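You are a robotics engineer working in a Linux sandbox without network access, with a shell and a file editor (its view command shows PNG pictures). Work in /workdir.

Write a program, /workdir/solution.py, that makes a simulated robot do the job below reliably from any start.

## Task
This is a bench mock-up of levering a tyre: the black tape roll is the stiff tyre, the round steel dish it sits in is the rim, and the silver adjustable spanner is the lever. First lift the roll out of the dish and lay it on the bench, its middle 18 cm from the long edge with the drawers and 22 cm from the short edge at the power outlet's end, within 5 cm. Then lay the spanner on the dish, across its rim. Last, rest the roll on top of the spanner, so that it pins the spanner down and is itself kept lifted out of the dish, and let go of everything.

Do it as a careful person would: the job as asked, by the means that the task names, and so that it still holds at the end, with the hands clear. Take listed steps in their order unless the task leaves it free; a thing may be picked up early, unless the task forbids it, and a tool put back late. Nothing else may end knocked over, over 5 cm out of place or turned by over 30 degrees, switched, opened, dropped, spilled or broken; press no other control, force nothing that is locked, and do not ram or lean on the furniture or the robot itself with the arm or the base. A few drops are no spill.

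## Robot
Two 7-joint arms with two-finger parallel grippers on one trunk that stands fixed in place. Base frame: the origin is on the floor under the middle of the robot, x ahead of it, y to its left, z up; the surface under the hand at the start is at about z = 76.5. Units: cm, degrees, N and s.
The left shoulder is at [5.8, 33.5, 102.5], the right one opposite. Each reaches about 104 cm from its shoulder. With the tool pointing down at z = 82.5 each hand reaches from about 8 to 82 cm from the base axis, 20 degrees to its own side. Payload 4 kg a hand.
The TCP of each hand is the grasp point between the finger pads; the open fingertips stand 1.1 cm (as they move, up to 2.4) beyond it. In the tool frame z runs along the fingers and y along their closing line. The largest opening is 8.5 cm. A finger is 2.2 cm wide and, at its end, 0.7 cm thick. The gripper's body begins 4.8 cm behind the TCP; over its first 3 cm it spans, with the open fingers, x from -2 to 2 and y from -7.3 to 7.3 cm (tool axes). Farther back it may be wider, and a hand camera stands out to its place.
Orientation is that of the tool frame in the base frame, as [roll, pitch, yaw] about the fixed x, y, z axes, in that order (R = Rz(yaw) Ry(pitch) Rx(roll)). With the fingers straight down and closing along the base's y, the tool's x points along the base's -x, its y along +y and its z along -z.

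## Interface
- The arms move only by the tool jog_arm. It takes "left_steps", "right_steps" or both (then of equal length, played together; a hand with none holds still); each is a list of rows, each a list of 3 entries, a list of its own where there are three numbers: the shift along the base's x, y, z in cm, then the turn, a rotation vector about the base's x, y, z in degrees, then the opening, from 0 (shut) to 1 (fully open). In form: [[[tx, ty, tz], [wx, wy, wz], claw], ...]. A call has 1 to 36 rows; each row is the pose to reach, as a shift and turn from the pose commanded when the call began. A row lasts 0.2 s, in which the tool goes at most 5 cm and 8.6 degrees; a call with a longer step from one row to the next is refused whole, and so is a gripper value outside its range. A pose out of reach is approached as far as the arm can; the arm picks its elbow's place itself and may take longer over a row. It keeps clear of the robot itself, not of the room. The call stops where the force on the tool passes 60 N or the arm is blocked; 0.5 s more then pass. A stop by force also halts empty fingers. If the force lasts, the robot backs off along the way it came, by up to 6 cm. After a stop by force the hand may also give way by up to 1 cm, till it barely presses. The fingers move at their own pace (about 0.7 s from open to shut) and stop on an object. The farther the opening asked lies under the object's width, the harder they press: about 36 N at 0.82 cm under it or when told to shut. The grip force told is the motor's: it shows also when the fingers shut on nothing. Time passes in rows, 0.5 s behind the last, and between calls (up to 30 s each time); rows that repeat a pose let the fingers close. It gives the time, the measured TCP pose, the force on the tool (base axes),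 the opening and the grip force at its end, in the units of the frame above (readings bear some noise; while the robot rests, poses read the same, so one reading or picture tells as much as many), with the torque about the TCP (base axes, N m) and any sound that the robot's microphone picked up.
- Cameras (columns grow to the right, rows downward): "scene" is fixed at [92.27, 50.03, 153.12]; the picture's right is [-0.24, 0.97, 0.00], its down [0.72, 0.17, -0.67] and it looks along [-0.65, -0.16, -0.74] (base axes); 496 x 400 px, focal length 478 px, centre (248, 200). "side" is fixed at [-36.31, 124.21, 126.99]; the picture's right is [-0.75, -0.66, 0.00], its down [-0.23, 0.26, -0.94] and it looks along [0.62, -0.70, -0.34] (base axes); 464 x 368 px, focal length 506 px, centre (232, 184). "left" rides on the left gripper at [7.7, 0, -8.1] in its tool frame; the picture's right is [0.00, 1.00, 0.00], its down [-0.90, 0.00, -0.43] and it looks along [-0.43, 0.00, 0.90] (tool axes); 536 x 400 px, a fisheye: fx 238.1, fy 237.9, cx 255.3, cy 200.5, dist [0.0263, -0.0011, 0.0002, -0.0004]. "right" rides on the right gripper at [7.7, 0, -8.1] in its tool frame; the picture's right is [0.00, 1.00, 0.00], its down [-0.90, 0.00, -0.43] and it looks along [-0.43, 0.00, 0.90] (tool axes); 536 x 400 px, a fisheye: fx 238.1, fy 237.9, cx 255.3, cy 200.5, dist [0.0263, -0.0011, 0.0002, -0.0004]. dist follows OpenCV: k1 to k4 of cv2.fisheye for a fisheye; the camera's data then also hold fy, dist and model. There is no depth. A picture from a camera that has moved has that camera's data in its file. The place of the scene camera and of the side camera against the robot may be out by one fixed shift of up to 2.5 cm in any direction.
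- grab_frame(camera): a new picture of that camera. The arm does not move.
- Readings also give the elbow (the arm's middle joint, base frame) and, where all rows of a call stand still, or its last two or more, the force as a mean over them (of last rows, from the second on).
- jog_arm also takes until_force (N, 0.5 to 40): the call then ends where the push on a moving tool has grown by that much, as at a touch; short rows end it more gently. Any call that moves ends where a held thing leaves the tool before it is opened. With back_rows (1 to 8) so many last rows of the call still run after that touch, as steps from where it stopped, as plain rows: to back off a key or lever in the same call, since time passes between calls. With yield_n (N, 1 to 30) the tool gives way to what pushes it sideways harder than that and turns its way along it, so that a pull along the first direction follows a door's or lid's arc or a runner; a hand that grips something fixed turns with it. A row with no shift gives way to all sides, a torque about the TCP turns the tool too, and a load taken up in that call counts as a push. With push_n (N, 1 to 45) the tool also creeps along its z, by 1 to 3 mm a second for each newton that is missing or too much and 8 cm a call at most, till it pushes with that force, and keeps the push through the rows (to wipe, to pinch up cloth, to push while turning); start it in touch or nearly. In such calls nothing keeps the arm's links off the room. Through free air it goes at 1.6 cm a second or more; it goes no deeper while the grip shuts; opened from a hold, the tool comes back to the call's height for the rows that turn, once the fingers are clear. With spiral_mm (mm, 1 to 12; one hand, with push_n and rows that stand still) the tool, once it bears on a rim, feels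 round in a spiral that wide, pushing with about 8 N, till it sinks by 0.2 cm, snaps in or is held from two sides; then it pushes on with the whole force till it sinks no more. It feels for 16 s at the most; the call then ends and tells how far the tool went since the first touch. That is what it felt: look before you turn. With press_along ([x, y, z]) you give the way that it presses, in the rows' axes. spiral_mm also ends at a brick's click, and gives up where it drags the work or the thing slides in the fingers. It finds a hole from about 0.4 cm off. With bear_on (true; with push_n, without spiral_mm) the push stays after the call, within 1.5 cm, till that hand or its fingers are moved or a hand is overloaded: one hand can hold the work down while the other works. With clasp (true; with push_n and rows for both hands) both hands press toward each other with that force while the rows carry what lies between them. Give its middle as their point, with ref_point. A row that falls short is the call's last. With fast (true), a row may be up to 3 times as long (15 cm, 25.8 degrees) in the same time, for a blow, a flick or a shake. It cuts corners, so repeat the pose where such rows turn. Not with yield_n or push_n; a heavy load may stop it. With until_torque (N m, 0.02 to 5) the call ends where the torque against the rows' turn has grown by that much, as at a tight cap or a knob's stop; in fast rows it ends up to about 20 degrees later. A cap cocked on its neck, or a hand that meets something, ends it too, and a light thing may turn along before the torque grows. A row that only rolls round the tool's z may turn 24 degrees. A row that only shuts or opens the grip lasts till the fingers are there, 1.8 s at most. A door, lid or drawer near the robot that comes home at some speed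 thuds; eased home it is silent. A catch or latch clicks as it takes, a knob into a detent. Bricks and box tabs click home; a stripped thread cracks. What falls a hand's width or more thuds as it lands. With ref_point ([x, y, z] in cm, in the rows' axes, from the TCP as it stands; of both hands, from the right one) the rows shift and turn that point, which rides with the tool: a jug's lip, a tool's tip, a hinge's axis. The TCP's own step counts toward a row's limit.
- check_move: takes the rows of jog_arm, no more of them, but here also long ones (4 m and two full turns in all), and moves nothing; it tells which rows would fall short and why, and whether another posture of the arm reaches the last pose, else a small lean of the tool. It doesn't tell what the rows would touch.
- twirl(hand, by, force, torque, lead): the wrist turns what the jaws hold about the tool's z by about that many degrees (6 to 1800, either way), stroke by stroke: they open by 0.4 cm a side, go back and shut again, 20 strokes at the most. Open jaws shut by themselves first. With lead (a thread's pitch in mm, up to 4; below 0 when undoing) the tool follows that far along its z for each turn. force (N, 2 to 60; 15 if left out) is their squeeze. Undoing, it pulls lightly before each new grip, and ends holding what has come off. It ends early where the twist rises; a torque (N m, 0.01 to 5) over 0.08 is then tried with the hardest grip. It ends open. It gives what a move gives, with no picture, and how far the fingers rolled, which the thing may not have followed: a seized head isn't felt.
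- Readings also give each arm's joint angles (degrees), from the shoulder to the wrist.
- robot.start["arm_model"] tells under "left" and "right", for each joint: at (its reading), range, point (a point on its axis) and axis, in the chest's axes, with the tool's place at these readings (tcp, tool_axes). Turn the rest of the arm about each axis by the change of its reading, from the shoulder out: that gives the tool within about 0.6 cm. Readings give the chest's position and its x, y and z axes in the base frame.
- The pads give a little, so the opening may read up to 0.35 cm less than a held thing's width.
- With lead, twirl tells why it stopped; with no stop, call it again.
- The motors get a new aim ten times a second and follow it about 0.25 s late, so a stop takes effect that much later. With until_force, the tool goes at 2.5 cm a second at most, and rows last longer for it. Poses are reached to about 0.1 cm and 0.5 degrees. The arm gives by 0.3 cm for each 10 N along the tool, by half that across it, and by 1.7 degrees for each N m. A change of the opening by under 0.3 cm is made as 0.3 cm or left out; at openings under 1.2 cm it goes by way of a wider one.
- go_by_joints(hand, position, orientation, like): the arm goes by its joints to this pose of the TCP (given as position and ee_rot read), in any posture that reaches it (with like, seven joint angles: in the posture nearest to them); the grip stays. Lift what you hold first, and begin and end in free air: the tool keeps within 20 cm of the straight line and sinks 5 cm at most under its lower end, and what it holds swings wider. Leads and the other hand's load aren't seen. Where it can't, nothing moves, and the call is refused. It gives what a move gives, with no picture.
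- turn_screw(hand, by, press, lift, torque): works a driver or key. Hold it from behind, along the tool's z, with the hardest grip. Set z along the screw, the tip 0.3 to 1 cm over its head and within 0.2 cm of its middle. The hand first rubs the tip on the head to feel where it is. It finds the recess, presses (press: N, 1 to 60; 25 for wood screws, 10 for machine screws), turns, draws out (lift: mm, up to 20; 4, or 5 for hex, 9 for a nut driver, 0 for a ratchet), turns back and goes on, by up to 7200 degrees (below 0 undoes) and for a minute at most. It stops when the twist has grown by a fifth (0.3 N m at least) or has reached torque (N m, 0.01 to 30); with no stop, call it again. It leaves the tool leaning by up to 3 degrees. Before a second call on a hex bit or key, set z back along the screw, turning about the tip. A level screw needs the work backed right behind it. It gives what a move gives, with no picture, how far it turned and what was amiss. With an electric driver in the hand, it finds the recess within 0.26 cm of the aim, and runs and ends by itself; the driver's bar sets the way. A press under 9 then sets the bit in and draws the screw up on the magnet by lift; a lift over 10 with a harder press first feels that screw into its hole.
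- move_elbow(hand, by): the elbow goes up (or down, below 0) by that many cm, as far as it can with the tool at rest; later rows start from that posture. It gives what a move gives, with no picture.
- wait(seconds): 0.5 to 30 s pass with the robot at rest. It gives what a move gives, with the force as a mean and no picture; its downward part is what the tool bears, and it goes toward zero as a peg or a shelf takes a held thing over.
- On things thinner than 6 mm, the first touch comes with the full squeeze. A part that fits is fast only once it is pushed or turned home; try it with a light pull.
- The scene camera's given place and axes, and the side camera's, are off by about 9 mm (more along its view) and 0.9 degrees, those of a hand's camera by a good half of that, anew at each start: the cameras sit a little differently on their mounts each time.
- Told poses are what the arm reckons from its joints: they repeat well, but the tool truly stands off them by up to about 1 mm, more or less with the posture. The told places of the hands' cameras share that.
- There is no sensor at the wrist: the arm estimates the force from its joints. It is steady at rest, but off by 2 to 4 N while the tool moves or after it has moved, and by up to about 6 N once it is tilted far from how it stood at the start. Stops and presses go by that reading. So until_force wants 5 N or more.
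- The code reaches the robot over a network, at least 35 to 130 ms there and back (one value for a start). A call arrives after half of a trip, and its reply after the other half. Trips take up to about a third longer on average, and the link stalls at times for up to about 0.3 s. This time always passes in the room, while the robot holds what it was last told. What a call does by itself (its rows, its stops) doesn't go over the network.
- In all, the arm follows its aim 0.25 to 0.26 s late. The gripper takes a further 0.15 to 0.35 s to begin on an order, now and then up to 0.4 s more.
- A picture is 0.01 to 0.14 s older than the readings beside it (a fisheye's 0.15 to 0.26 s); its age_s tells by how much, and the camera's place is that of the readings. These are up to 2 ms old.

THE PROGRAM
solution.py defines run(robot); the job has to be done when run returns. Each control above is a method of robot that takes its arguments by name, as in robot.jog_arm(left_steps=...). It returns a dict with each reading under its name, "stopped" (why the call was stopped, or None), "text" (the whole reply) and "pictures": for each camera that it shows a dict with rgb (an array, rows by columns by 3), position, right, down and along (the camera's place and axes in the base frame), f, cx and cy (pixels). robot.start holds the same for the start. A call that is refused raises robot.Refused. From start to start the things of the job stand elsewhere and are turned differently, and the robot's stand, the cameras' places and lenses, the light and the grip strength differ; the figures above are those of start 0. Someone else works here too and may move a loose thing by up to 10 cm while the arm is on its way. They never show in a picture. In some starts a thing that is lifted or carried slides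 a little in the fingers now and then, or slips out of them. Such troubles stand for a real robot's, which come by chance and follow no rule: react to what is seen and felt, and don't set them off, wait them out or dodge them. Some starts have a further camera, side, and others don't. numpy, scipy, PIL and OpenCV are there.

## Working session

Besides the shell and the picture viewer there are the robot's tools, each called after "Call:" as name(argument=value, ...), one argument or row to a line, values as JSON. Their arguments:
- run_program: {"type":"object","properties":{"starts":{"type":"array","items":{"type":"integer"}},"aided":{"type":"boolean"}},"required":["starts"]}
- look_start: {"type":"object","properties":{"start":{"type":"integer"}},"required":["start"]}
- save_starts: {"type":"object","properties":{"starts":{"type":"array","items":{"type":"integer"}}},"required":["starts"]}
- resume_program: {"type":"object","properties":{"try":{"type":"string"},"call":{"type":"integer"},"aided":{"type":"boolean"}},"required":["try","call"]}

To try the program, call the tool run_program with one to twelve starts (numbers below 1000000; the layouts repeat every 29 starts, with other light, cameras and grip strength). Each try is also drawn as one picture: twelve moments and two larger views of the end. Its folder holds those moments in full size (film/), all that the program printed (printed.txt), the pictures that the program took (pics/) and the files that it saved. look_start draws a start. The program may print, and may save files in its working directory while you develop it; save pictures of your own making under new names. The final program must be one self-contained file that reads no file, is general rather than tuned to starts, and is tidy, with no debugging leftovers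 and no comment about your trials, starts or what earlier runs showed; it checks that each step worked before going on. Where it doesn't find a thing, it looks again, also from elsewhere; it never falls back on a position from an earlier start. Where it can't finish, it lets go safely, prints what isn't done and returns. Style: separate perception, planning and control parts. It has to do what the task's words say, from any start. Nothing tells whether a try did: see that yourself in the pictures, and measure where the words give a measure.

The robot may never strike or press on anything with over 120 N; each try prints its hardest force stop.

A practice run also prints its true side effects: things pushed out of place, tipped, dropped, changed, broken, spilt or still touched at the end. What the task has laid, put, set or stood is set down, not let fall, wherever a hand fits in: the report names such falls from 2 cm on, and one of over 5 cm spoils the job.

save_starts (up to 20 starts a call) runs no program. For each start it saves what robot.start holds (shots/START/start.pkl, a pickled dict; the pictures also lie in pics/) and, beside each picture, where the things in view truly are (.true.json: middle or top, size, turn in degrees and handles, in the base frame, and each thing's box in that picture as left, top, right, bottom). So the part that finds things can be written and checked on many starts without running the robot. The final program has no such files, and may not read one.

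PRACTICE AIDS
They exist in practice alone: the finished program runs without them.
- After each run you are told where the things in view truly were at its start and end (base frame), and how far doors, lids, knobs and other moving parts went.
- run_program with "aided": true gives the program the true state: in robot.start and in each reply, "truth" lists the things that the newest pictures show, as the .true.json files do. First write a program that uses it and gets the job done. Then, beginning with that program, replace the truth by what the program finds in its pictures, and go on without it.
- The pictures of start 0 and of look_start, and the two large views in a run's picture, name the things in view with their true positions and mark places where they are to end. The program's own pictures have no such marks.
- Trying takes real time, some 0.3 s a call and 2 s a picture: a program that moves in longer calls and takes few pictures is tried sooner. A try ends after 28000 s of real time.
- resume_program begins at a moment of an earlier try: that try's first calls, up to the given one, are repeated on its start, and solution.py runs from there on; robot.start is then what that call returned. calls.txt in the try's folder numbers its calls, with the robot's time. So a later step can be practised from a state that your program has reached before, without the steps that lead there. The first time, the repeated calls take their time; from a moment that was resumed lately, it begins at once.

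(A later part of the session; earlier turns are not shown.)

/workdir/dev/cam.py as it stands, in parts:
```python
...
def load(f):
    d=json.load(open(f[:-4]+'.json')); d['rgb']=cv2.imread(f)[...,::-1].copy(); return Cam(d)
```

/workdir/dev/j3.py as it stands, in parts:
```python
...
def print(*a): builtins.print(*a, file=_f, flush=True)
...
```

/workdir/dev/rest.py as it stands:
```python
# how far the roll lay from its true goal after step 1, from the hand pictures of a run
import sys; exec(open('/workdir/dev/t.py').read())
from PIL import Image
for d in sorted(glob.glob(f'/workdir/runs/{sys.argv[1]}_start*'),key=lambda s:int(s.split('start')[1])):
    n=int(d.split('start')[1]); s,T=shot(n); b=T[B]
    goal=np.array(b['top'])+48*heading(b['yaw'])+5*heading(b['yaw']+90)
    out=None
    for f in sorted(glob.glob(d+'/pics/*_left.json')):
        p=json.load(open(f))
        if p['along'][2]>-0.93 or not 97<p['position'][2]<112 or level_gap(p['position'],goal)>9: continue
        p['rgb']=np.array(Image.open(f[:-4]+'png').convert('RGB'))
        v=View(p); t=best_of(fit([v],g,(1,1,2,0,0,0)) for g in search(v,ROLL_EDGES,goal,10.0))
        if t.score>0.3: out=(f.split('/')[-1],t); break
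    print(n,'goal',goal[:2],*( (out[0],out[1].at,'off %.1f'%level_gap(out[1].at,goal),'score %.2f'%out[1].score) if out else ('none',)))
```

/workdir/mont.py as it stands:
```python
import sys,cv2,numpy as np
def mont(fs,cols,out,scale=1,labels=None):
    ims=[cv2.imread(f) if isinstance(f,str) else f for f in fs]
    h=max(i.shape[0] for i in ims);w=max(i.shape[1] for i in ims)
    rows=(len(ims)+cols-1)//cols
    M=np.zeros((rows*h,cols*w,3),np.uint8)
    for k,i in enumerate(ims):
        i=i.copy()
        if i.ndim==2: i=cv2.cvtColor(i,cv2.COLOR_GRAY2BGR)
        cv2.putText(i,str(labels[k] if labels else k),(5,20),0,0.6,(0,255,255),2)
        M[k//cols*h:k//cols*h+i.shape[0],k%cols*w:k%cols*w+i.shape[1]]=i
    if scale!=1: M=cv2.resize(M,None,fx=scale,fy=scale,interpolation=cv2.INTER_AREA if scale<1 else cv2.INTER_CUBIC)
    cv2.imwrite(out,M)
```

Call:
run_program(
  starts=[89,91,92,93,95,97,98,100,102,104,105,106],
)

```text
start 89: the program ran to its end; ended at 216 s after 121 calls; force stops 0; side effects: none; picture: runs/034_start89/film.png
truly, at the start (base frame, cm): gaffer tape roll middle [68.6, -0.7, 79.1], turned -135.0 degrees; workbench front top [81.3, 23.4, 76.5], turned -135.0 degrees; adjustable spanner middle [79.0, 27.4, 77.3], turned -51.0 degrees; steel parts dish middle [68.6, -0.7, 78.6], turned -135.0 degrees; right bench drawer middle [53.7, -7.4, 65.5], slid to 0.0 (shut 0.0, open 32.0); battery charger middle [75.0, -38.2, 81.8], turned -135.0 degrees; flat washer middle [83.5, -20.4, 76.6], turned -135.0 degrees; medium lag bolt middle [84.7, -3.0, 77.3], turned -135.0 degrees; flat washer middle [87.0, -18.0, 76.6], turned -135.0 degrees; short lag bolt middle [88.9, -5.2, 77.3], turned -135.0 degrees; flat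 washer middle [89.5, -14.5, 76.6], turned -135.0 degrees
truly, at the end (base frame, cm): gaffer tape roll middle [68.5, -0.7, 83.0], turned -133.0 degrees; workbench front top [81.3, 23.4, 76.5], turned -135.0 degrees; adjustable spanner middle [68.2, -0.5, 81.4], turned -28.0 degrees; steel parts dish middle [68.6, -0.7, 78.6], turned -135.0 degrees; medium lag bolt middle [84.7, -3.0, 77.3], turned -135.0 degrees; short lag bolt middle [88.9, -5.2, 77.3], turned -135.0 degrees; flat washer middle [89.5, -14.5, 76.6], turned -135.0 degrees; flat washer middle [87.0, -18.0, 76.6], turned -135.0 degrees; flat washer middle [83.5, -20.4, 76.6], turned -135.0 degrees; middle bench drawer middle [83.2, 22.2, 65.5], slid to 0.0 (shut 0.0, open 32.0); right bench drawer middle [53.7, -7.4, 65.5], slid to 0.0 (shut 0.0, open 32.0); grey thermometer trigger middle [101.5, 16.9, 78.6], slid to -0.0 (shut 0.0, open 0.7); battery charger plug middle [73.1, -57.5, 82.9], turned -135.0 degrees; infrared thermometer middle [101.3, 15.0, 78.6], turned 135.0 degrees; impact socket middle [103.2, 0.0, 78.4], turned -135.0 degrees; impact socket middle [106.4, 5.3, 78.5], turned -135.0 degrees
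truly, parts that move: right bench drawer slides from 0 (shut) to 320 (open) mm: 0 at the start, 0 to 0 on the way, 0 at the end; middle bench drawer slides from 0 (shut) to 320 (open) mm: 0 at the start, 0 to 0 on the way, 0 at the end; grey thermometer trigger slides from 0 (shut) to 7 (open) mm: -0 at the start, -0 to -0 on the way, -0 at the end
Done.

start 91: the program ran to its end; ended at 226 s after 122 calls; force stops 0; side effects: none; picture: runs/034_start91/film.png
truly, at the start (base frame, cm): gaffer tape roll middle [72.1, 2.8, 79.1], turned -135.0 degrees; workbench front top [84.8, 26.9, 76.5], turned -135.0 degrees; adjustable spanner middle [92.8, 38.3, 77.3], turned -179.0 degrees; steel parts dish middle [72.1, 2.8, 78.6], turned -135.0 degrees; battery charger plug middle [76.6, -53.9, 82.9], turned -135.0 degrees; battery charger cord middle [76.2, -48.5, 77.3]
truly, at the end (base frame, cm): gaffer tape roll middle [72.2, 2.8, 83.0], turned -120.0 degrees; workbench front top [84.8, 26.9, 76.5], turned -135.0 degrees; adjustable spanner middle [72.7, 2.8, 81.4], turned 155.0 degrees; steel parts dish middle [72.1, 2.8, 78.6], turned -135.0 degrees; medium lag bolt middle [88.2, 0.5, 77.3], turned -135.0 degrees; short lag bolt middle [92.4, -1.6, 77.3], turned -135.0 degrees; flat washer middle [87.0, -16.9, 76.6], turned -135.0 degrees; right bench drawer middle [57.2, -3.9, 65.5], slid to 0.0 (shut 0.0, open 32.0); flat washer middle [90.6, -14.5, 76.6], turned -135.0 degrees; flat washer middle [93.0, -10.9, 76.6], turned -135.0 degrees; battery charger middle [78.5, -34.6, 81.8], turned -135.0 degrees; battery charger plug middle [76.6, -53.9, 82.9], turned -135.0 degrees
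truly, parts that move: right bench drawer slides from 0 (shut) to 320 (open) mm: 0 at the start, 0 to 0 on the way, 0 at the end; middle bench drawer slides from 0 (shut) to 320 (open) mm: 0 at the start, 0 to 0 on the way, 0 at the end; grey thermometer trigger slides from 0 (shut) to 7 (open) mm: -0 at the start, -0 to -0 on the way, -0 at the end
Done.

start 92: the program ran to its end; ended at 233 s after 123 calls; force stops 0; side effects: none; picture: runs/034_start92/film.png
truly, at the start (base frame, cm): gaffer tape roll middle [68.6, -0.7, 79.1], turned -135.0 degrees; workbench front top [81.3, 23.4, 76.5], turned -135.0 degrees; adjustable spanner middle [85.8, 26.4, 77.3], turned 141.0 degrees; steel parts dish middle [68.6, -0.7, 78.6], turned -135.0 degrees; right bench drawer middle [53.7, -7.4, 65.5], slid to 0.0 (shut 0.0, open 32.0)
truly, at the end (base frame, cm): gaffer tape roll middle [68.8, -1.0, 83.0], turned -144.0 degrees; workbench front top [81.3, 23.4, 76.5], turned -135.0 degrees; adjustable spanner middle [69.3, -1.1, 81.4], turned 152.0 degrees; steel parts dish middle [68.5, -0.9, 78.6], turned -134.0 degrees; medium lag bolt middle [84.7, -3.0, 77.3], turned -135.0 degrees; short lag bolt middle [88.9, -5.2, 77.3], turned -135.0 degrees; flat washer middle [89.5, -14.5, 76.6], turned -135.0 degrees; flat washer middle [87.0, -18.0, 76.6], turned -135.0 degrees; flat washer middle [83.5, -20.4, 76.6], turned -135.0 degrees; grey thermometer trigger middle [101.5, 16.9, 78.6], slid to -0.0 (shut 0.0, open 0.7); infrared thermometer middle [101.3, 15.0, 78.6], turned 135.0 degrees; impact socket middle [103.2, 0.0, 78.4], turned -135.0 degrees; battery charger plug middle [73.1, -57.5, 82.9], turned -135.0 degrees; impact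 socket middle [106.4, 5.3, 78.5], turned -135.0 degrees
truly, parts that move: right bench drawer slides from 0 (shut) to 320 (open) mm: 0 at the start, 0 to 0 on the way, 0 at the end; middle bench drawer slides from 0 (shut) to 320 (open) mm: 0 at the start, 0 to 0 on the way, 0 at the end; grey thermometer trigger slides from 0 (shut) to 7 (open) mm: -0 at the start, -0 to -0 on the way, -0 at the end; left bench drawer slides from 0 (shut) to 320 (open) mm: 0 at the start, 0 to 0 on the way, 0 at the end
Done.

start 93: the program ran to its end; ended at 219 s after 123 calls; force stops 0; side effects: none; picture: runs/034_start93/film.png
truly, at the start (base frame, cm): gaffer tape roll middle [65.1, 2.8, 79.1], turned -135.0 degrees; workbench front top [77.8, 26.9, 76.5], turned -135.0 degrees; adjustable spanner middle [78.2, 27.3, 77.3], turned 45.0 degrees; steel parts dish middle [65.1, 2.8, 78.6], turned -135.0 degrees; right bench drawer middle [50.1, -3.9, 65.5], slid to 0.0 (shut 0.0, open 32.0)
truly, at the end (base frame, cm): gaffer tape roll middle [65.1, 2.8, 83.0], turned -132.0 degrees; workbench front top [77.8, 26.9, 76.5], turned -135.0 degrees; adjustable spanner middle [64.7, 2.9, 81.4], turned -27.0 degrees; steel parts dish middle [65.1, 2.8, 78.6], turned -135.0 degrees; medium lag bolt middle [81.1, 0.5, 77.3], turned -135.0 degrees; short lag bolt middle [85.3, -1.6, 77.3], turned -135.0 degrees; flat washer middle [80.0, -16.9, 76.6], turned -135.0 degrees; flat washer middle [83.5, -14.5, 76.6], turned -135.0 degrees; battery charger plug middle [69.5, -53.9, 82.9], turned -135.0 degrees; flat washer middle [85.9, -10.9, 76.6], turned -135.0 degrees; battery charger middle [71.4, -34.6, 81.8], turned -135.0 degrees; battery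 charger cord middle [69.1, -48.5, 77.3]
truly, parts that move: right bench drawer slides from 0 (shut) to 320 (open) mm: 0 at the start, 0 to 0 on the way, 0 at the end; middle bench drawer slides from 0 (shut) to 320 (open) mm: 0 at the start, 0 to 0 on the way, 0 at the end; grey thermometer trigger slides from 0 (shut) to 7 (open) mm: -0 at the start, -0 to -0 on the way, -0 at the end
Done.

start 95: the program ran to its end; ended at 236 s after 133 calls; force stops 0; side effects: none; picture: runs/034_start95/film.png
truly, at the start (base frame, cm): gaffer tape roll middle [68.6, -0.7, 79.1], turned -135.0 degrees; workbench front top [81.3, 23.4, 76.5], turned -135.0 degrees; adjustable spanner middle [66.9, 16.4, 77.3], turned -129.0 degrees; steel parts dish middle [68.6, -0.7, 78.6], turned -135.0 degrees; right bench drawer middle [53.7, -7.4, 65.5], slid to 0.0 (shut 0.0, open 32.0)
truly, at the end (base frame, cm): gaffer tape roll middle [68.8, -0.8, 83.0], turned -134.0 degrees; workbench front top [81.3, 23.4, 76.5], turned -135.0 degrees; adjustable spanner middle [69.1, -0.8, 81.4], turned 152.0 degrees; steel parts dish middle [68.6, -0.7, 78.6], turned -134.0 degrees; medium lag bolt middle [84.7, -3.0, 77.3], turned -135.0 degrees; short lag bolt middle [88.9, -5.2, 77.3], turned -135.0 degrees; flat washer middle [89.5, -14.5, 76.6], turned -135.0 degrees; flat washer middle [87.0, -18.0, 76.6], turned -135.0 degrees; flat washer middle [83.5, -20.4, 76.6], turned -135.0 degrees; grey thermometer trigger middle [101.5, 16.9, 78.6], slid to -0.0 (shut 0.0, open 0.7); infrared thermometer middle [101.3, 15.0, 78.6], turned 135.0 degrees; battery charger plug middle [73.1, -57.5, 82.9], turned -135.0 degrees; impact socket middle [103.2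, 0.0, 78.4], turned -135.0 degrees; impact socket middle [106.4, 5.3, 78.5], turned -135.0 degrees; battery charger cord middle [72.7, -52.1, 77.3]
truly, parts that move: right bench drawer slides from 0 (shut) to 320 (open) mm: 0 at the start, 0 to 0 on the way, 0 at the end; middle bench drawer slides from 0 (shut) to 320 (open) mm: 0 at the start, 0 to 0 on the way, 0 at the end; grey thermometer trigger slides from 0 (shut) to 7 (open) mm: -0 at the start, -0 to -0 on the way, -0 at the end
Done.

start 97: the program ran to its end; ended at 216 s after 122 calls; force stops 0; side effects: none; picture: runs/034_start97/film.png
truly, at the start (base frame, cm): gaffer tape roll middle [68.6, -0.7, 79.1], turned -135.0 degrees; workbench front top [81.3, 23.4, 76.5], turned -135.0 degrees; adjustable spanner middle [72.8, 27.0, 77.3], turned -128.0 degrees; steel parts dish middle [68.6, -0.7, 78.6], turned -135.0 degrees; right bench drawer middle [53.7, -7.4, 65.5], slid to 0.0 (shut 0.0, open 32.0); battery charger middle [75.0, -38.2, 81.8], turned -135.0 degrees; flat washer middle [83.5, -20.4, 76.6], turned -135.0 degrees; medium lag bolt middle [84.7, -3.0, 77.3], turned -135.0 degrees; flat washer middle [87.0, -18.0, 76.6], turned -135.0 degrees
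truly, at the end (base frame, cm): gaffer tape roll middle [68.9, -0.9, 83.0], turned -143.0 degrees; workbench front top [81.3, 23.4, 76.5], turned -135.0 degrees; adjustable spanner middle [69.2, -1.0, 81.4], turned 151.0 degrees; steel parts dish middle [68.6, -0.8, 78.6], turned -134.0 degrees; medium lag bolt middle [84.7, -3.0, 77.3], turned -135.0 degrees; short lag bolt middle [88.9, -5.2, 77.3], turned -135.0 degrees; flat washer middle [83.5, -20.4, 76.6], turned -135.0 degrees; right bench drawer middle [53.7, -7.4, 65.5], slid to 0.0 (shut 0.0, open 32.0); flat washer middle [87.0, -18.0, 76.6], turned -135.0 degrees; flat washer middle [89.5, -14.5, 76.6], turned -135.0 degrees; battery charger middle [75.0, -38.2, 81.8], turned -135.0 degrees; battery charger plug middle [73.1, -57.5, 82.9], turned -135.0 degrees; battery charger cord middle [72.7, -52.1, 77.3]
truly, parts that move: right bench drawer slides from 0 (shut) to 320 (open) mm: 0 at the start, 0 to 0 on the way, 0 at the end; middle bench drawer slides from 0 (shut) to 320 (open) mm: 0 at the start, 0 to 0 on the way, 0 at the end; grey thermometer trigger slides from 0 (shut) to 7 (open) mm: -0 at the start, -0 to -0 on the way, -0 at the end
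Done.

start 98: the program ran to its end; ended at 219 s after 124 calls; force stops 0; side effects: none; picture: runs/034_start98/film.png
truly, at the start (base frame, cm): gaffer tape roll middle [68.6, -0.7, 79.1], turned -135.0 degrees; workbench front top [81.3, 23.4, 76.5], turned -135.0 degrees; adjustable spanner middle [78.8, 23.4, 77.3], turned -35.0 degrees; steel parts dish middle [68.6, -0.7, 78.6], turned -135.0 degrees; right bench drawer middle [53.7, -7.4, 65.5], slid to 0.0 (shut 0.0, open 32.0); battery charger middle [75.0, -38.2, 81.8], turned -135.0 degrees; flat washer middle [83.5, -20.4, 76.6], turned -135.0 degrees; flat washer middle [87.0, -18.0, 76.6], turned -135.0 degrees; medium lag bolt middle [84.7, -3.0, 77.3], turned -135.0 degrees; battery charger cord middle [72.7, -52.1, 77.3]
truly, at the end (base frame, cm): gaffer tape roll middle [68.4, -0.8, 83.0], turned -139.0 degrees; workbench front top [81.3, 23.4, 76.5], turned -135.0 degrees; adjustable spanner middle [68.2, -0.6, 81.4], turned -28.0 degrees; steel parts dish middle [68.5, -0.8, 78.6], turned -134.0 degrees; medium lag bolt middle [84.7, -3.0, 77.3], turned -135.0 degrees; short lag bolt middle [88.9, -5.2, 77.3], turned -135.0 degrees; flat washer middle [89.5, -14.5, 76.6], turned -135.0 degrees; flat washer middle [87.0, -18.0, 76.6], turned -135.0 degrees; flat washer middle [83.5, -20.4, 76.6], turned -135.0 degrees; middle bench drawer middle [83.2, 22.2, 65.5], slid to 0.0 (shut 0.0, open 32.0); right bench drawer middle [53.7, -7.4, 65.5], slid to 0.0 (shut 0.0, open 32.0); grey thermometer trigger middle [101.5, 16.9, 78.6], slid to -0.0 (shut 0.0, open 0.7); battery charger plug middle [73.1, -57.5, 82.9], turned -135.0 degrees; infrared thermometer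 middle [101.3, 15.0, 78.6], turned 135.0 degrees; impact socket middle [103.2, 0.0, 78.4], turned -135.0 degrees; impact socket middle [106.4, 5.3, 78.5], turned -135.0 degrees
truly, parts that move: right bench drawer slides from 0 (shut) to 320 (open) mm: 0 at the start, 0 to 0 on the way, 0 at the end; middle bench drawer slides from 0 (shut) to 320 (open) mm: 0 at the start, 0 to 0 on the way, 0 at the end; grey thermometer trigger slides from 0 (shut) to 7 (open) mm: -0 at the start, -0 to -0 on the way, -0 at the end
Done.

start 100: the program ran to its end; ended at 224 s after 123 calls; force stops 0; side effects: none; picture: runs/034_start100/film.png
truly, at the start (base frame, cm): gaffer tape roll middle [65.1, -4.2, 79.1], turned -135.0 degrees; workbench front top [77.8, 19.8, 76.5], turned -135.0 degrees; adjustable spanner middle [75.6, 28.8, 77.3], turned -159.0 degrees; steel parts dish middle [65.1, -4.2, 78.6], turned -135.0 degrees; right bench drawer middle [50.1, -10.9, 65.5], slid to 0.0 (shut 0.0, open 32.0); medium lag bolt middle [81.1, -6.5, 77.3], turned -135.0 degrees; flat washer middle [80.0, -24.0, 76.6], turned -135.0 degrees; short lag bolt middle [85.3, -8.7, 77.3], turned -135.0 degrees; flat washer middle [83.5, -21.6, 76.6], turned -135.0 degrees; battery charger middle [71.4, -41.7, 81.8], turned -135.0 degrees; flat washer middle [85.9, -18.0, 76.6], turned -135.0 degrees
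truly, at the end (base frame, cm): gaffer tape roll middle [64.8, -4.3, 83.0], turned -166.0 degrees; workbench front top [77.8, 19.8, 76.5], turned -135.0 degrees; adjustable spanner middle [65.5, -4.5, 81.4], turned 149.0 degrees; steel parts dish middle [65.1, -4.2, 78.6], turned -135.0 degrees; medium lag bolt middle [81.1, -6.5, 77.3], turned -135.0 degrees; short lag bolt middle [85.3, -8.7, 77.3], turned -135.0 degrees; flat washer middle [85.9, -18.0, 76.6], turned -135.0 degrees; battery charger plug middle [69.5, -61.0, 82.9], turned -135.0 degrees; flat washer middle [83.5, -21.6, 76.6], turned -135.0 degrees; flat washer middle [80.0, -24.0, 76.6], turned -135.0 degrees; grey thermometer trigger middle [97.9, 13.3, 78.6], slid to -0.0 (shut 0.0, open 0.7); middle bench drawer middle [79.7, 18.6, 65.5], slid to 0.0 (shut 0.0, open 32.0); infrared thermometer middle [97.8, 11.4, 78.6], turned 135.0 degrees; impact socket middle [99.7, -3.5, 78.4], turned -135.0 degrees; right bench drawer middle [50.1, -10.9, 65.5], slid to 0.0 (shut 0.0, open 32.0); battery charger cord middle [69.1, -55.6, 77.3]
truly, parts that move: right bench drawer slides from 0 (shut) to 320 (open) mm: 0 at the start, 0 to 0 on the way, 0 at the end; middle bench drawer slides from 0 (shut) to 320 (open) mm: 0 at the start, 0 to 0 on the way, 0 at the end; grey thermometer trigger slides from 0 (shut) to 7 (open) mm: -0 at the start, -0 to -0 on the way, -0 at the end; left bench drawer slides from 0 (shut) to 320 (open) mm: 0 at the start, 0 to 0 on the way, 0 at the end
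Done.

start 102: the program ran to its end; ended at 217 s after 124 calls; force stops 0; side effects: none; picture: runs/034_start102/film.png
truly, at the start (base frame, cm): gaffer tape roll middle [72.1, 2.8, 79.1], turned -135.0 degrees; workbench front top [84.8, 26.9, 76.5], turned -135.0 degrees; adjustable spanner middle [81.2, 17.5, 77.3], turned -18.0 degrees; steel parts dish middle [72.1, 2.8, 78.6], turned -135.0 degrees; right bench drawer middle [57.2, -3.9, 65.5], slid to 0.0 (shut 0.0, open 32.0); battery charger middle [78.5, -34.6, 81.8], turned -135.0 degrees; flat washer middle [87.0, -16.9, 76.6], turned -135.0 degrees; medium lag bolt middle [88.2, 0.5, 77.3], turned -135.0 degrees; flat washer middle [90.6, -14.5, 76.6], turned -135.0 degrees
truly, at the end (base frame, cm): gaffer tape roll middle [72.1, 2.8, 83.0], turned -120.0 degrees; workbench front top [84.8, 26.9, 76.5], turned -135.0 degrees; adjustable spanner middle [71.7, 2.9, 81.4], turned -24.0 degrees; steel parts dish middle [72.1, 2.8, 78.6], turned -135.0 degrees; medium lag bolt middle [88.2, 0.5, 77.3], turned -135.0 degrees; short lag bolt middle [92.4, -1.6, 77.3], turned -135.0 degrees; flat washer middle [93.0, -10.9, 76.6], turned -135.0 degrees; flat washer middle [90.6, -14.5, 76.6], turned -135.0 degrees; flat washer middle [87.0, -16.9, 76.6], turned -135.0 degrees; grey thermometer trigger middle [105.0, 20.4, 78.6], slid to -0.0 (shut 0.0, open 0.7); infrared thermometer middle [104.9, 18.5, 78.6], turned 135.0 degrees; impact socket middle [106.8, 3.6, 78.4], turned -135.0 degrees; battery charger plug middle [76.6, -53.9, 82.9], turned -135.0 degrees
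truly, parts that move: right bench drawer slides from 0 (shut) to 320 (open) mm: 0 at the start, 0 to 0 on the way, 0 at the end; middle bench drawer slides from 0 (shut) to 320 (open) mm: 0 at the start, 0 to 0 on the way, 0 at the end; grey thermometer trigger slides from 0 (shut) to 7 (open) mm: -0 at the start, -0 to -0 on the way, -0 at the end
Done.

start 104: the program ran to its end; ended at 218 s after 124 calls; force stops 0; side effects: none; picture: runs/034_start104/film.png
truly, at the start (base frame, cm): gaffer tape roll middle [75.7, -0.7, 79.1], turned -135.0 degrees; workbench front top [88.4, 23.3, 76.5], turned -135.0 degrees; adjustable spanner middle [86.3, 31.7, 77.3], turned 21.0 degrees; steel parts dish middle [75.7, -0.7, 78.6], turned -135.0 degrees
truly, at the end (base frame, cm): gaffer tape roll middle [75.4, -0.5, 83.0], turned -114.0 degrees; workbench front top [88.4, 23.3, 76.5], turned -135.0 degrees; adjustable spanner middle [75.3, -0.5, 81.4], turned -26.0 degrees; steel parts dish middle [75.7, -0.7, 78.6], turned -135.0 degrees; medium lag bolt middle [91.7, -3.0, 77.3], turned -135.0 degrees; short lag bolt middle [95.9, -5.2, 77.3], turned -135.0 degrees; flat washer middle [96.5, -14.5, 76.6], turned -135.0 degrees; flat washer middle [94.1, -18.0, 76.6], turned -135.0 degrees; flat washer middle [90.6, -20.4, 76.6], turned -135.0 degrees; middle bench drawer middle [90.3, 22.2, 65.5], slid to 0.0 (shut 0.0, open 32.0); right bench drawer middle [60.7, -7.4, 65.5], slid to 0.0 (shut 0.0, open 32.0); grey thermometer trigger middle [108.5, 16.8, 78.6], slid to -0.0 (shut 0.0, open 0.7); infrared thermometer middle [108.4, 14.9, 78.6], turned 135.0 degrees; impact socket middle [110.3, 0.0, 78.4], turned -135.0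 degrees; impact socket middle [113.5, 5.3, 78.5], turned -135.0 degrees
truly, parts that move: right bench drawer slides from 0 (shut) to 320 (open) mm: 0 at the start, 0 to 0 on the way, 0 at the end; middle bench drawer slides from 0 (shut) to 320 (open) mm: 0 at the start, 0 to 0 on the way, 0 at the end; grey thermometer trigger slides from 0 (shut) to 7 (open) mm: -0 at the start, -0 to -0 on the way, -0 at the end; left bench drawer slides from 0 (shut) to 320 (open) mm: 0 at the start, 0 to 0 on the way, 0 at the end
Done.

start 105: the program ran to its end; ended at 219 s after 123 calls; force stops 0; side effects: none; picture: runs/034_start105/film.png
truly, at the start (base frame, cm): gaffer tape roll middle [65.1, 2.8, 79.1], turned -135.0 degrees; workbench front top [77.8, 26.9, 76.5], turned -135.0 degrees; adjustable spanner middle [67.7, 20.9, 77.3], turned 126.0 degrees; steel parts dish middle [65.1, 2.8, 78.6], turned -135.0 degrees; right bench drawer middle [50.1, -3.9, 65.5], slid to 0.0 (shut 0.0, open 32.0); battery charger middle [71.4, -34.6, 81.8], turned -135.0 degrees; flat washer middle [80.0, -16.9, 76.6], turned -135.0 degrees; medium lag bolt middle [81.1, 0.5, 77.3], turned -135.0 degrees
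truly, at the end (base frame, cm): gaffer tape roll middle [65.1, 2.9, 83.0], turned -132.0 degrees; workbench front top [77.8, 26.9, 76.5], turned -135.0 degrees; adjustable spanner middle [65.5, 2.8, 81.4], turned 154.0 degrees; steel parts dish middle [65.1, 2.9, 78.6], turned -135.0 degrees; medium lag bolt middle [81.1, 0.5, 77.3], turned -135.0 degrees; short lag bolt middle [85.3, -1.6, 77.3], turned -135.0 degrees; battery charger plug middle [69.5, -54.0, 82.9], turned -135.0 degrees; flat washer middle [85.9, -11.0, 76.6], turned -135.0 degrees; flat washer middle [83.5, -14.5, 76.6], turned -135.0 degrees; flat washer middle [80.0, -16.9, 76.6], turned -135.0 degrees; grey thermometer trigger middle [97.9, 20.4, 78.6], slid to -0.0 (shut 0.0, open 0.7); infrared thermometer middle [97.8, 18.5, 78.6], turned 135.0 degrees; impact socket middle [99.7, 3.5, 78.4], turned -135.0 degrees; battery charger cord middle [69.1, -48.6, 77.3]; impact socket middle [102.9, 8.8, 78.5], turned -135.0 degrees
truly, parts that move: right bench drawer slides from 0 (shut) to 320 (open) mm: 0 at the start, 0 to 0 on the way, 0 at the end; middle bench drawer slides from 0 (shut) to 320 (open) mm: 0 at the start, 0 to 0 on the way, 0 at the end; grey thermometer trigger slides from 0 (shut) to 7 (open) mm: -0 at the start, -0 to -0 on the way, -0 at the end
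Done.

start 106: the program ran to its end; ended at 284 s after 158 calls; force stops 0; side effects: none; picture: runs/034_start106/film.png
truly, at the start (base frame, cm): gaffer tape roll middle [72.1, -4.2, 79.1], turned -135.0 degrees; workbench front top [84.8, 19.8, 76.5], turned -135.0 degrees; adjustable spanner middle [91.1, 29.1, 77.3], turned -144.0 degrees; steel parts dish middle [72.1, -4.2, 78.6], turned -135.0 degrees; right bench drawer middle [57.2, -10.9, 65.5], slid to 0.0 (shut 0.0, open 32.0); battery charger middle [78.5, -41.7, 81.8], turned -135.0 degrees; medium lag bolt middle [88.2, -6.5, 77.3], turned -135.0 degrees; flat washer middle [87.0, -24.0, 76.6], turned -135.0 degrees
truly, at the end (base frame, cm): gaffer tape roll middle [72.5, -4.1, 83.0], turned -120.0 degrees; workbench front top [84.8, 19.8, 76.5], turned -135.0 degrees; adjustable spanner middle [72.7, -4.1, 81.4], turned 150.0 degrees; steel parts dish middle [72.2, -4.2, 78.6], turned -135.0 degrees; medium lag bolt middle [88.2, -6.5, 77.3], turned -135.0 degrees; short lag bolt middle [92.4, -8.7, 77.3], turned -135.0 degrees; flat washer middle [87.0, -24.0, 76.6], turned -135.0 degrees; right bench drawer middle [57.2, -10.9, 65.5], slid to 0.0 (shut 0.0, open 32.0); flat washer middle [90.6, -21.5, 76.6], turned -135.0 degrees; flat washer middle [93.0, -18.0, 76.6], turned -135.0 degrees; battery charger middle [78.5, -41.7, 81.8], turned -135.0 degrees; battery charger plug middle [76.6, -61.0, 82.9], turned -135.0 degrees
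truly, parts that move: right bench drawer slides from 0 (shut) to 320 (open) mm: 0 at the start, 0 to 0 on the way, 0 at the end; middle bench drawer slides from 0 (shut) to 320 (open) mm: 0 at the start, 0 to 0 on the way, 0 at the end; grey thermometer trigger slides from 0 (shut) to 7 (open) mm: -0 at the start, -0 to -0 on the way, -0 at the end; grey thermometer unit key slides from 0 (shut) to 2 (open) mm: -0 at the start, -0 to -0 on the way, -0 at the end
Setback: the spanner is no longer where it was.
Done.
```

View /workdir/runs/034_start106/film.png

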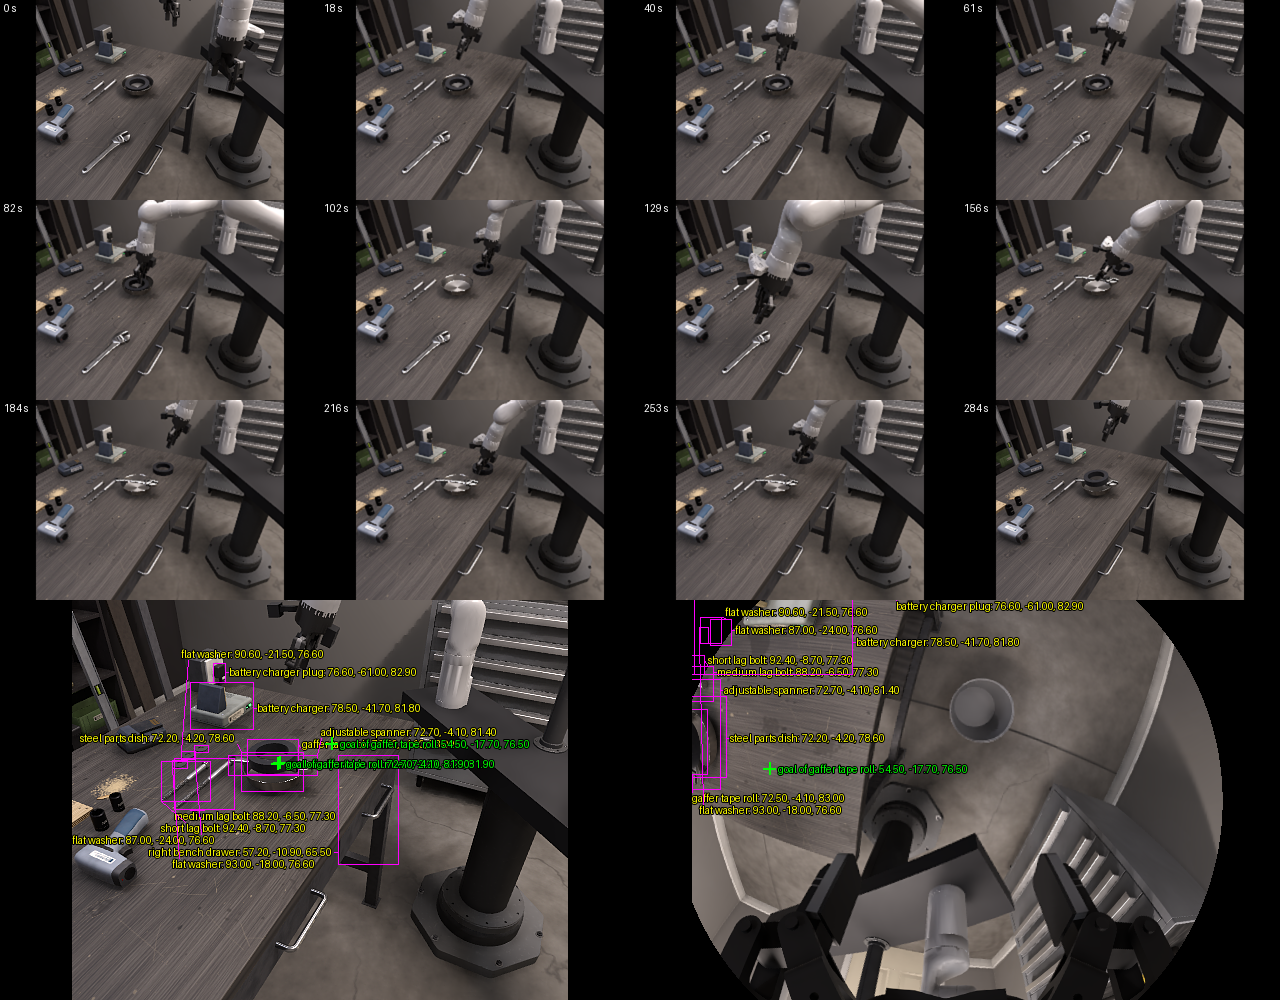

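```bash
cd /workdir; for f in runs/034_start106/pics/*_left.json; do python -c "
import json,sys; p=json.load(open('$f')); print('$f'.split('/')[-1],p['position'],p['along'])"; done | tail -22; cat dev/mont.py
```

```text
102_left.json [72.34, -4.4, 95.63] [0.1446, -0.0825, -0.986]
112_left.json [54.7, -17.59, 103.47] [-0.067, 0.0642, -0.9957]
116_left.json [72.69, -4.42, 105.69] [-0.0819, 0.0514, -0.9953]
118_left.json [68.72, -11.22, 105.74] [-0.079, 0.0517, -0.9955]
121_left.json [54.78, -17.68, 103.48] [-0.0739, 0.0641, -0.9952]
126_left.json [60.48, -17.21, 93.82] [-0.0484, 0.0592, -0.9971]
130_left.json [60.6, -17.05, 89.86] [-0.0579, 0.0537, -0.9968]
132_left.json [60.62, -17.06, 96.86] [-0.0584, 0.0548, -0.9967]
134_left.json [67.11, -11.67, 96.81] [-0.0803, 0.0616, -0.9949]
137_left.json [78.44, -2.15, 96.43] [-0.1139, 0.0716, -0.9909]
150_left.json [54.92, -17.68, 103.46] [-0.0709, 0.0689, -0.9951]
153_left.json [72.81, -4.14, 105.72] [-0.0768, 0.0449, -0.996]
155_left.json [68.76, -11.28, 105.66] [-0.0804, 0.0543, -0.9953]
158_left.json [54.89, -17.69, 103.41] [-0.0657, 0.0704, -0.9954]
163_left.json [60.65, -17.18, 93.81] [-0.0543, 0.0553, -0.997]
166_left.json [60.73, -17.18, 89.89] [-0.0534, 0.056, -0.997]
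169_left.json [60.82, -17.23, 96.76] [-0.0537, 0.0569, -0.9969]
172_left.json [66.67, -12.18, 97.11] [-0.0674, 0.0684, -0.9954]
175_left.json [78.36, -2.33, 96.43] [-0.1118, 0.0794, -0.9906]
183_left.json [72.43, -4.03, 106.64] [-0.0834, 0.0434, -0.9955]
185_left.json [72.87, -4.28, 105.68] [-0.0834, 0.0435, -0.9955]
187_left.json [68.64, -11.35, 105.7] [-0.0749, 0.0588, -0.9955]cat: dev/mont.py: No such file or directory
```

Call:
save_starts(
  starts=[89,91,92,93,95,97,98,100,102,104,105,106],
)

```text
shots/89: start.pkl, pics/000_scene.true.json, pics/000_right.true.json, pics/000_left.true.json, pics/000_side.true.json
shots/91: start.pkl, pics/000_scene.true.json, pics/000_right.true.json, pics/000_left.true.json, pics/000_side.true.json
shots/92: start.pkl, pics/000_scene.true.json, pics/000_right.true.json, pics/000_left.true.json, pics/000_side.true.json
shots/93: start.pkl, pics/000_scene.true.json, pics/000_right.true.json, pics/000_left.true.json, pics/000_side.true.json
shots/95: start.pkl, pics/000_scene.true.json, pics/000_right.true.json, pics/000_left.true.json, pics/000_side.true.json
shots/97: start.pkl, pics/000_scene.true.json, pics/000_right.true.json, pics/000_left.true.json, pics/000_side.true.json
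shots/98: start.pkl, pics/000_scene.true.json, pics/000_right.true.json, pics/000_left.true.json, pics/000_side.true.json
shots/100: start.pkl, pics/000_scene.true.json, pics/000_right.true.json, pics/000_left.true.json, pics/000_side.true.json
shots/102: start.pkl, pics/000_scene.true.json, pics/000_right.true.json, pics/000_left.true.json, pics/000_side.true.json
shots/104: start.pkl, pics/000_scene.true.json, pics/000_right.true.json, pics/000_left.true.json, pics/000_side.true.json
shots/105: start.pkl, pics/000_scene.true.json, pics/000_right.true.json, pics/000_left.true.json, pics/000_side.true.json
shots/106: start.pkl, pics/000_scene.true.json, pics/000_right.true.json, pics/000_left.true.json, pics/000_side.true.json
```

```bash
cd /workdir; python dev/rest.py 034; python - <<'EOF'
import cv2,numpy as np
d='runs/034_start106/pics/'
ims=[cv2.imread(d+f'{n}_left.png') for n in ('116','137','153','175')]
ims=[cv2.convertScaleAbs(i,alpha=1.4) for i in ims]
cv2.imwrite('/tmp/m106.png',np.vstack([np.hstack(ims[:2]),np.hstack(ims[2:])]))
EOF
```

```text
89 goal [ 50.89 -14.08] 071_left.json [ 50.64 -13.95  76.67] off 0.3 score 0.72
91 goal [ 54.39 -10.58] 072_left.json [ 54.52 -11.81  76.85] off 1.2 score 0.75
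92 goal [ 50.89 -14.08] 072_left.json [ 50.86 -14.47  77.54] off 0.4 score 0.70
93 goal [ 47.39 -10.58] 071_left.json [ 47.94 -10.75  76.22] off 0.6 score 0.72
95 goal [ 50.89 -14.08] 071_left.json [ 51.56 -14.18  76.17] off 0.7 score 0.78
97 goal [ 50.89 -14.08] 071_left.json [ 50.95 -13.47  77.08] off 0.6 score 0.72
98 goal [ 50.89 -14.08] 071_left.json [ 51.24 -13.88  75.46] off 0.4 score 0.68
100 goal [ 47.39 -17.68] 070_left.json [ 47.15 -17.77  75.58] off 0.3 score 0.74
102 goal [ 54.39 -10.58] 073_left.json [ 55.36 -10.48  76.71] off 1.0 score 0.72
104 goal [ 57.99 -14.18] 073_left.json [ 57.84 -14.42  76.3 ] off 0.3 score 0.71
105 goal [ 47.39 -10.58] 071_left.json [ 47.62 -10.62  76.86] off 0.2 score 0.74
106 goal [ 54.39 -17.68] 073_left.json [ 54.47 -17.87  75.08] off 0.2 score 0.72
```

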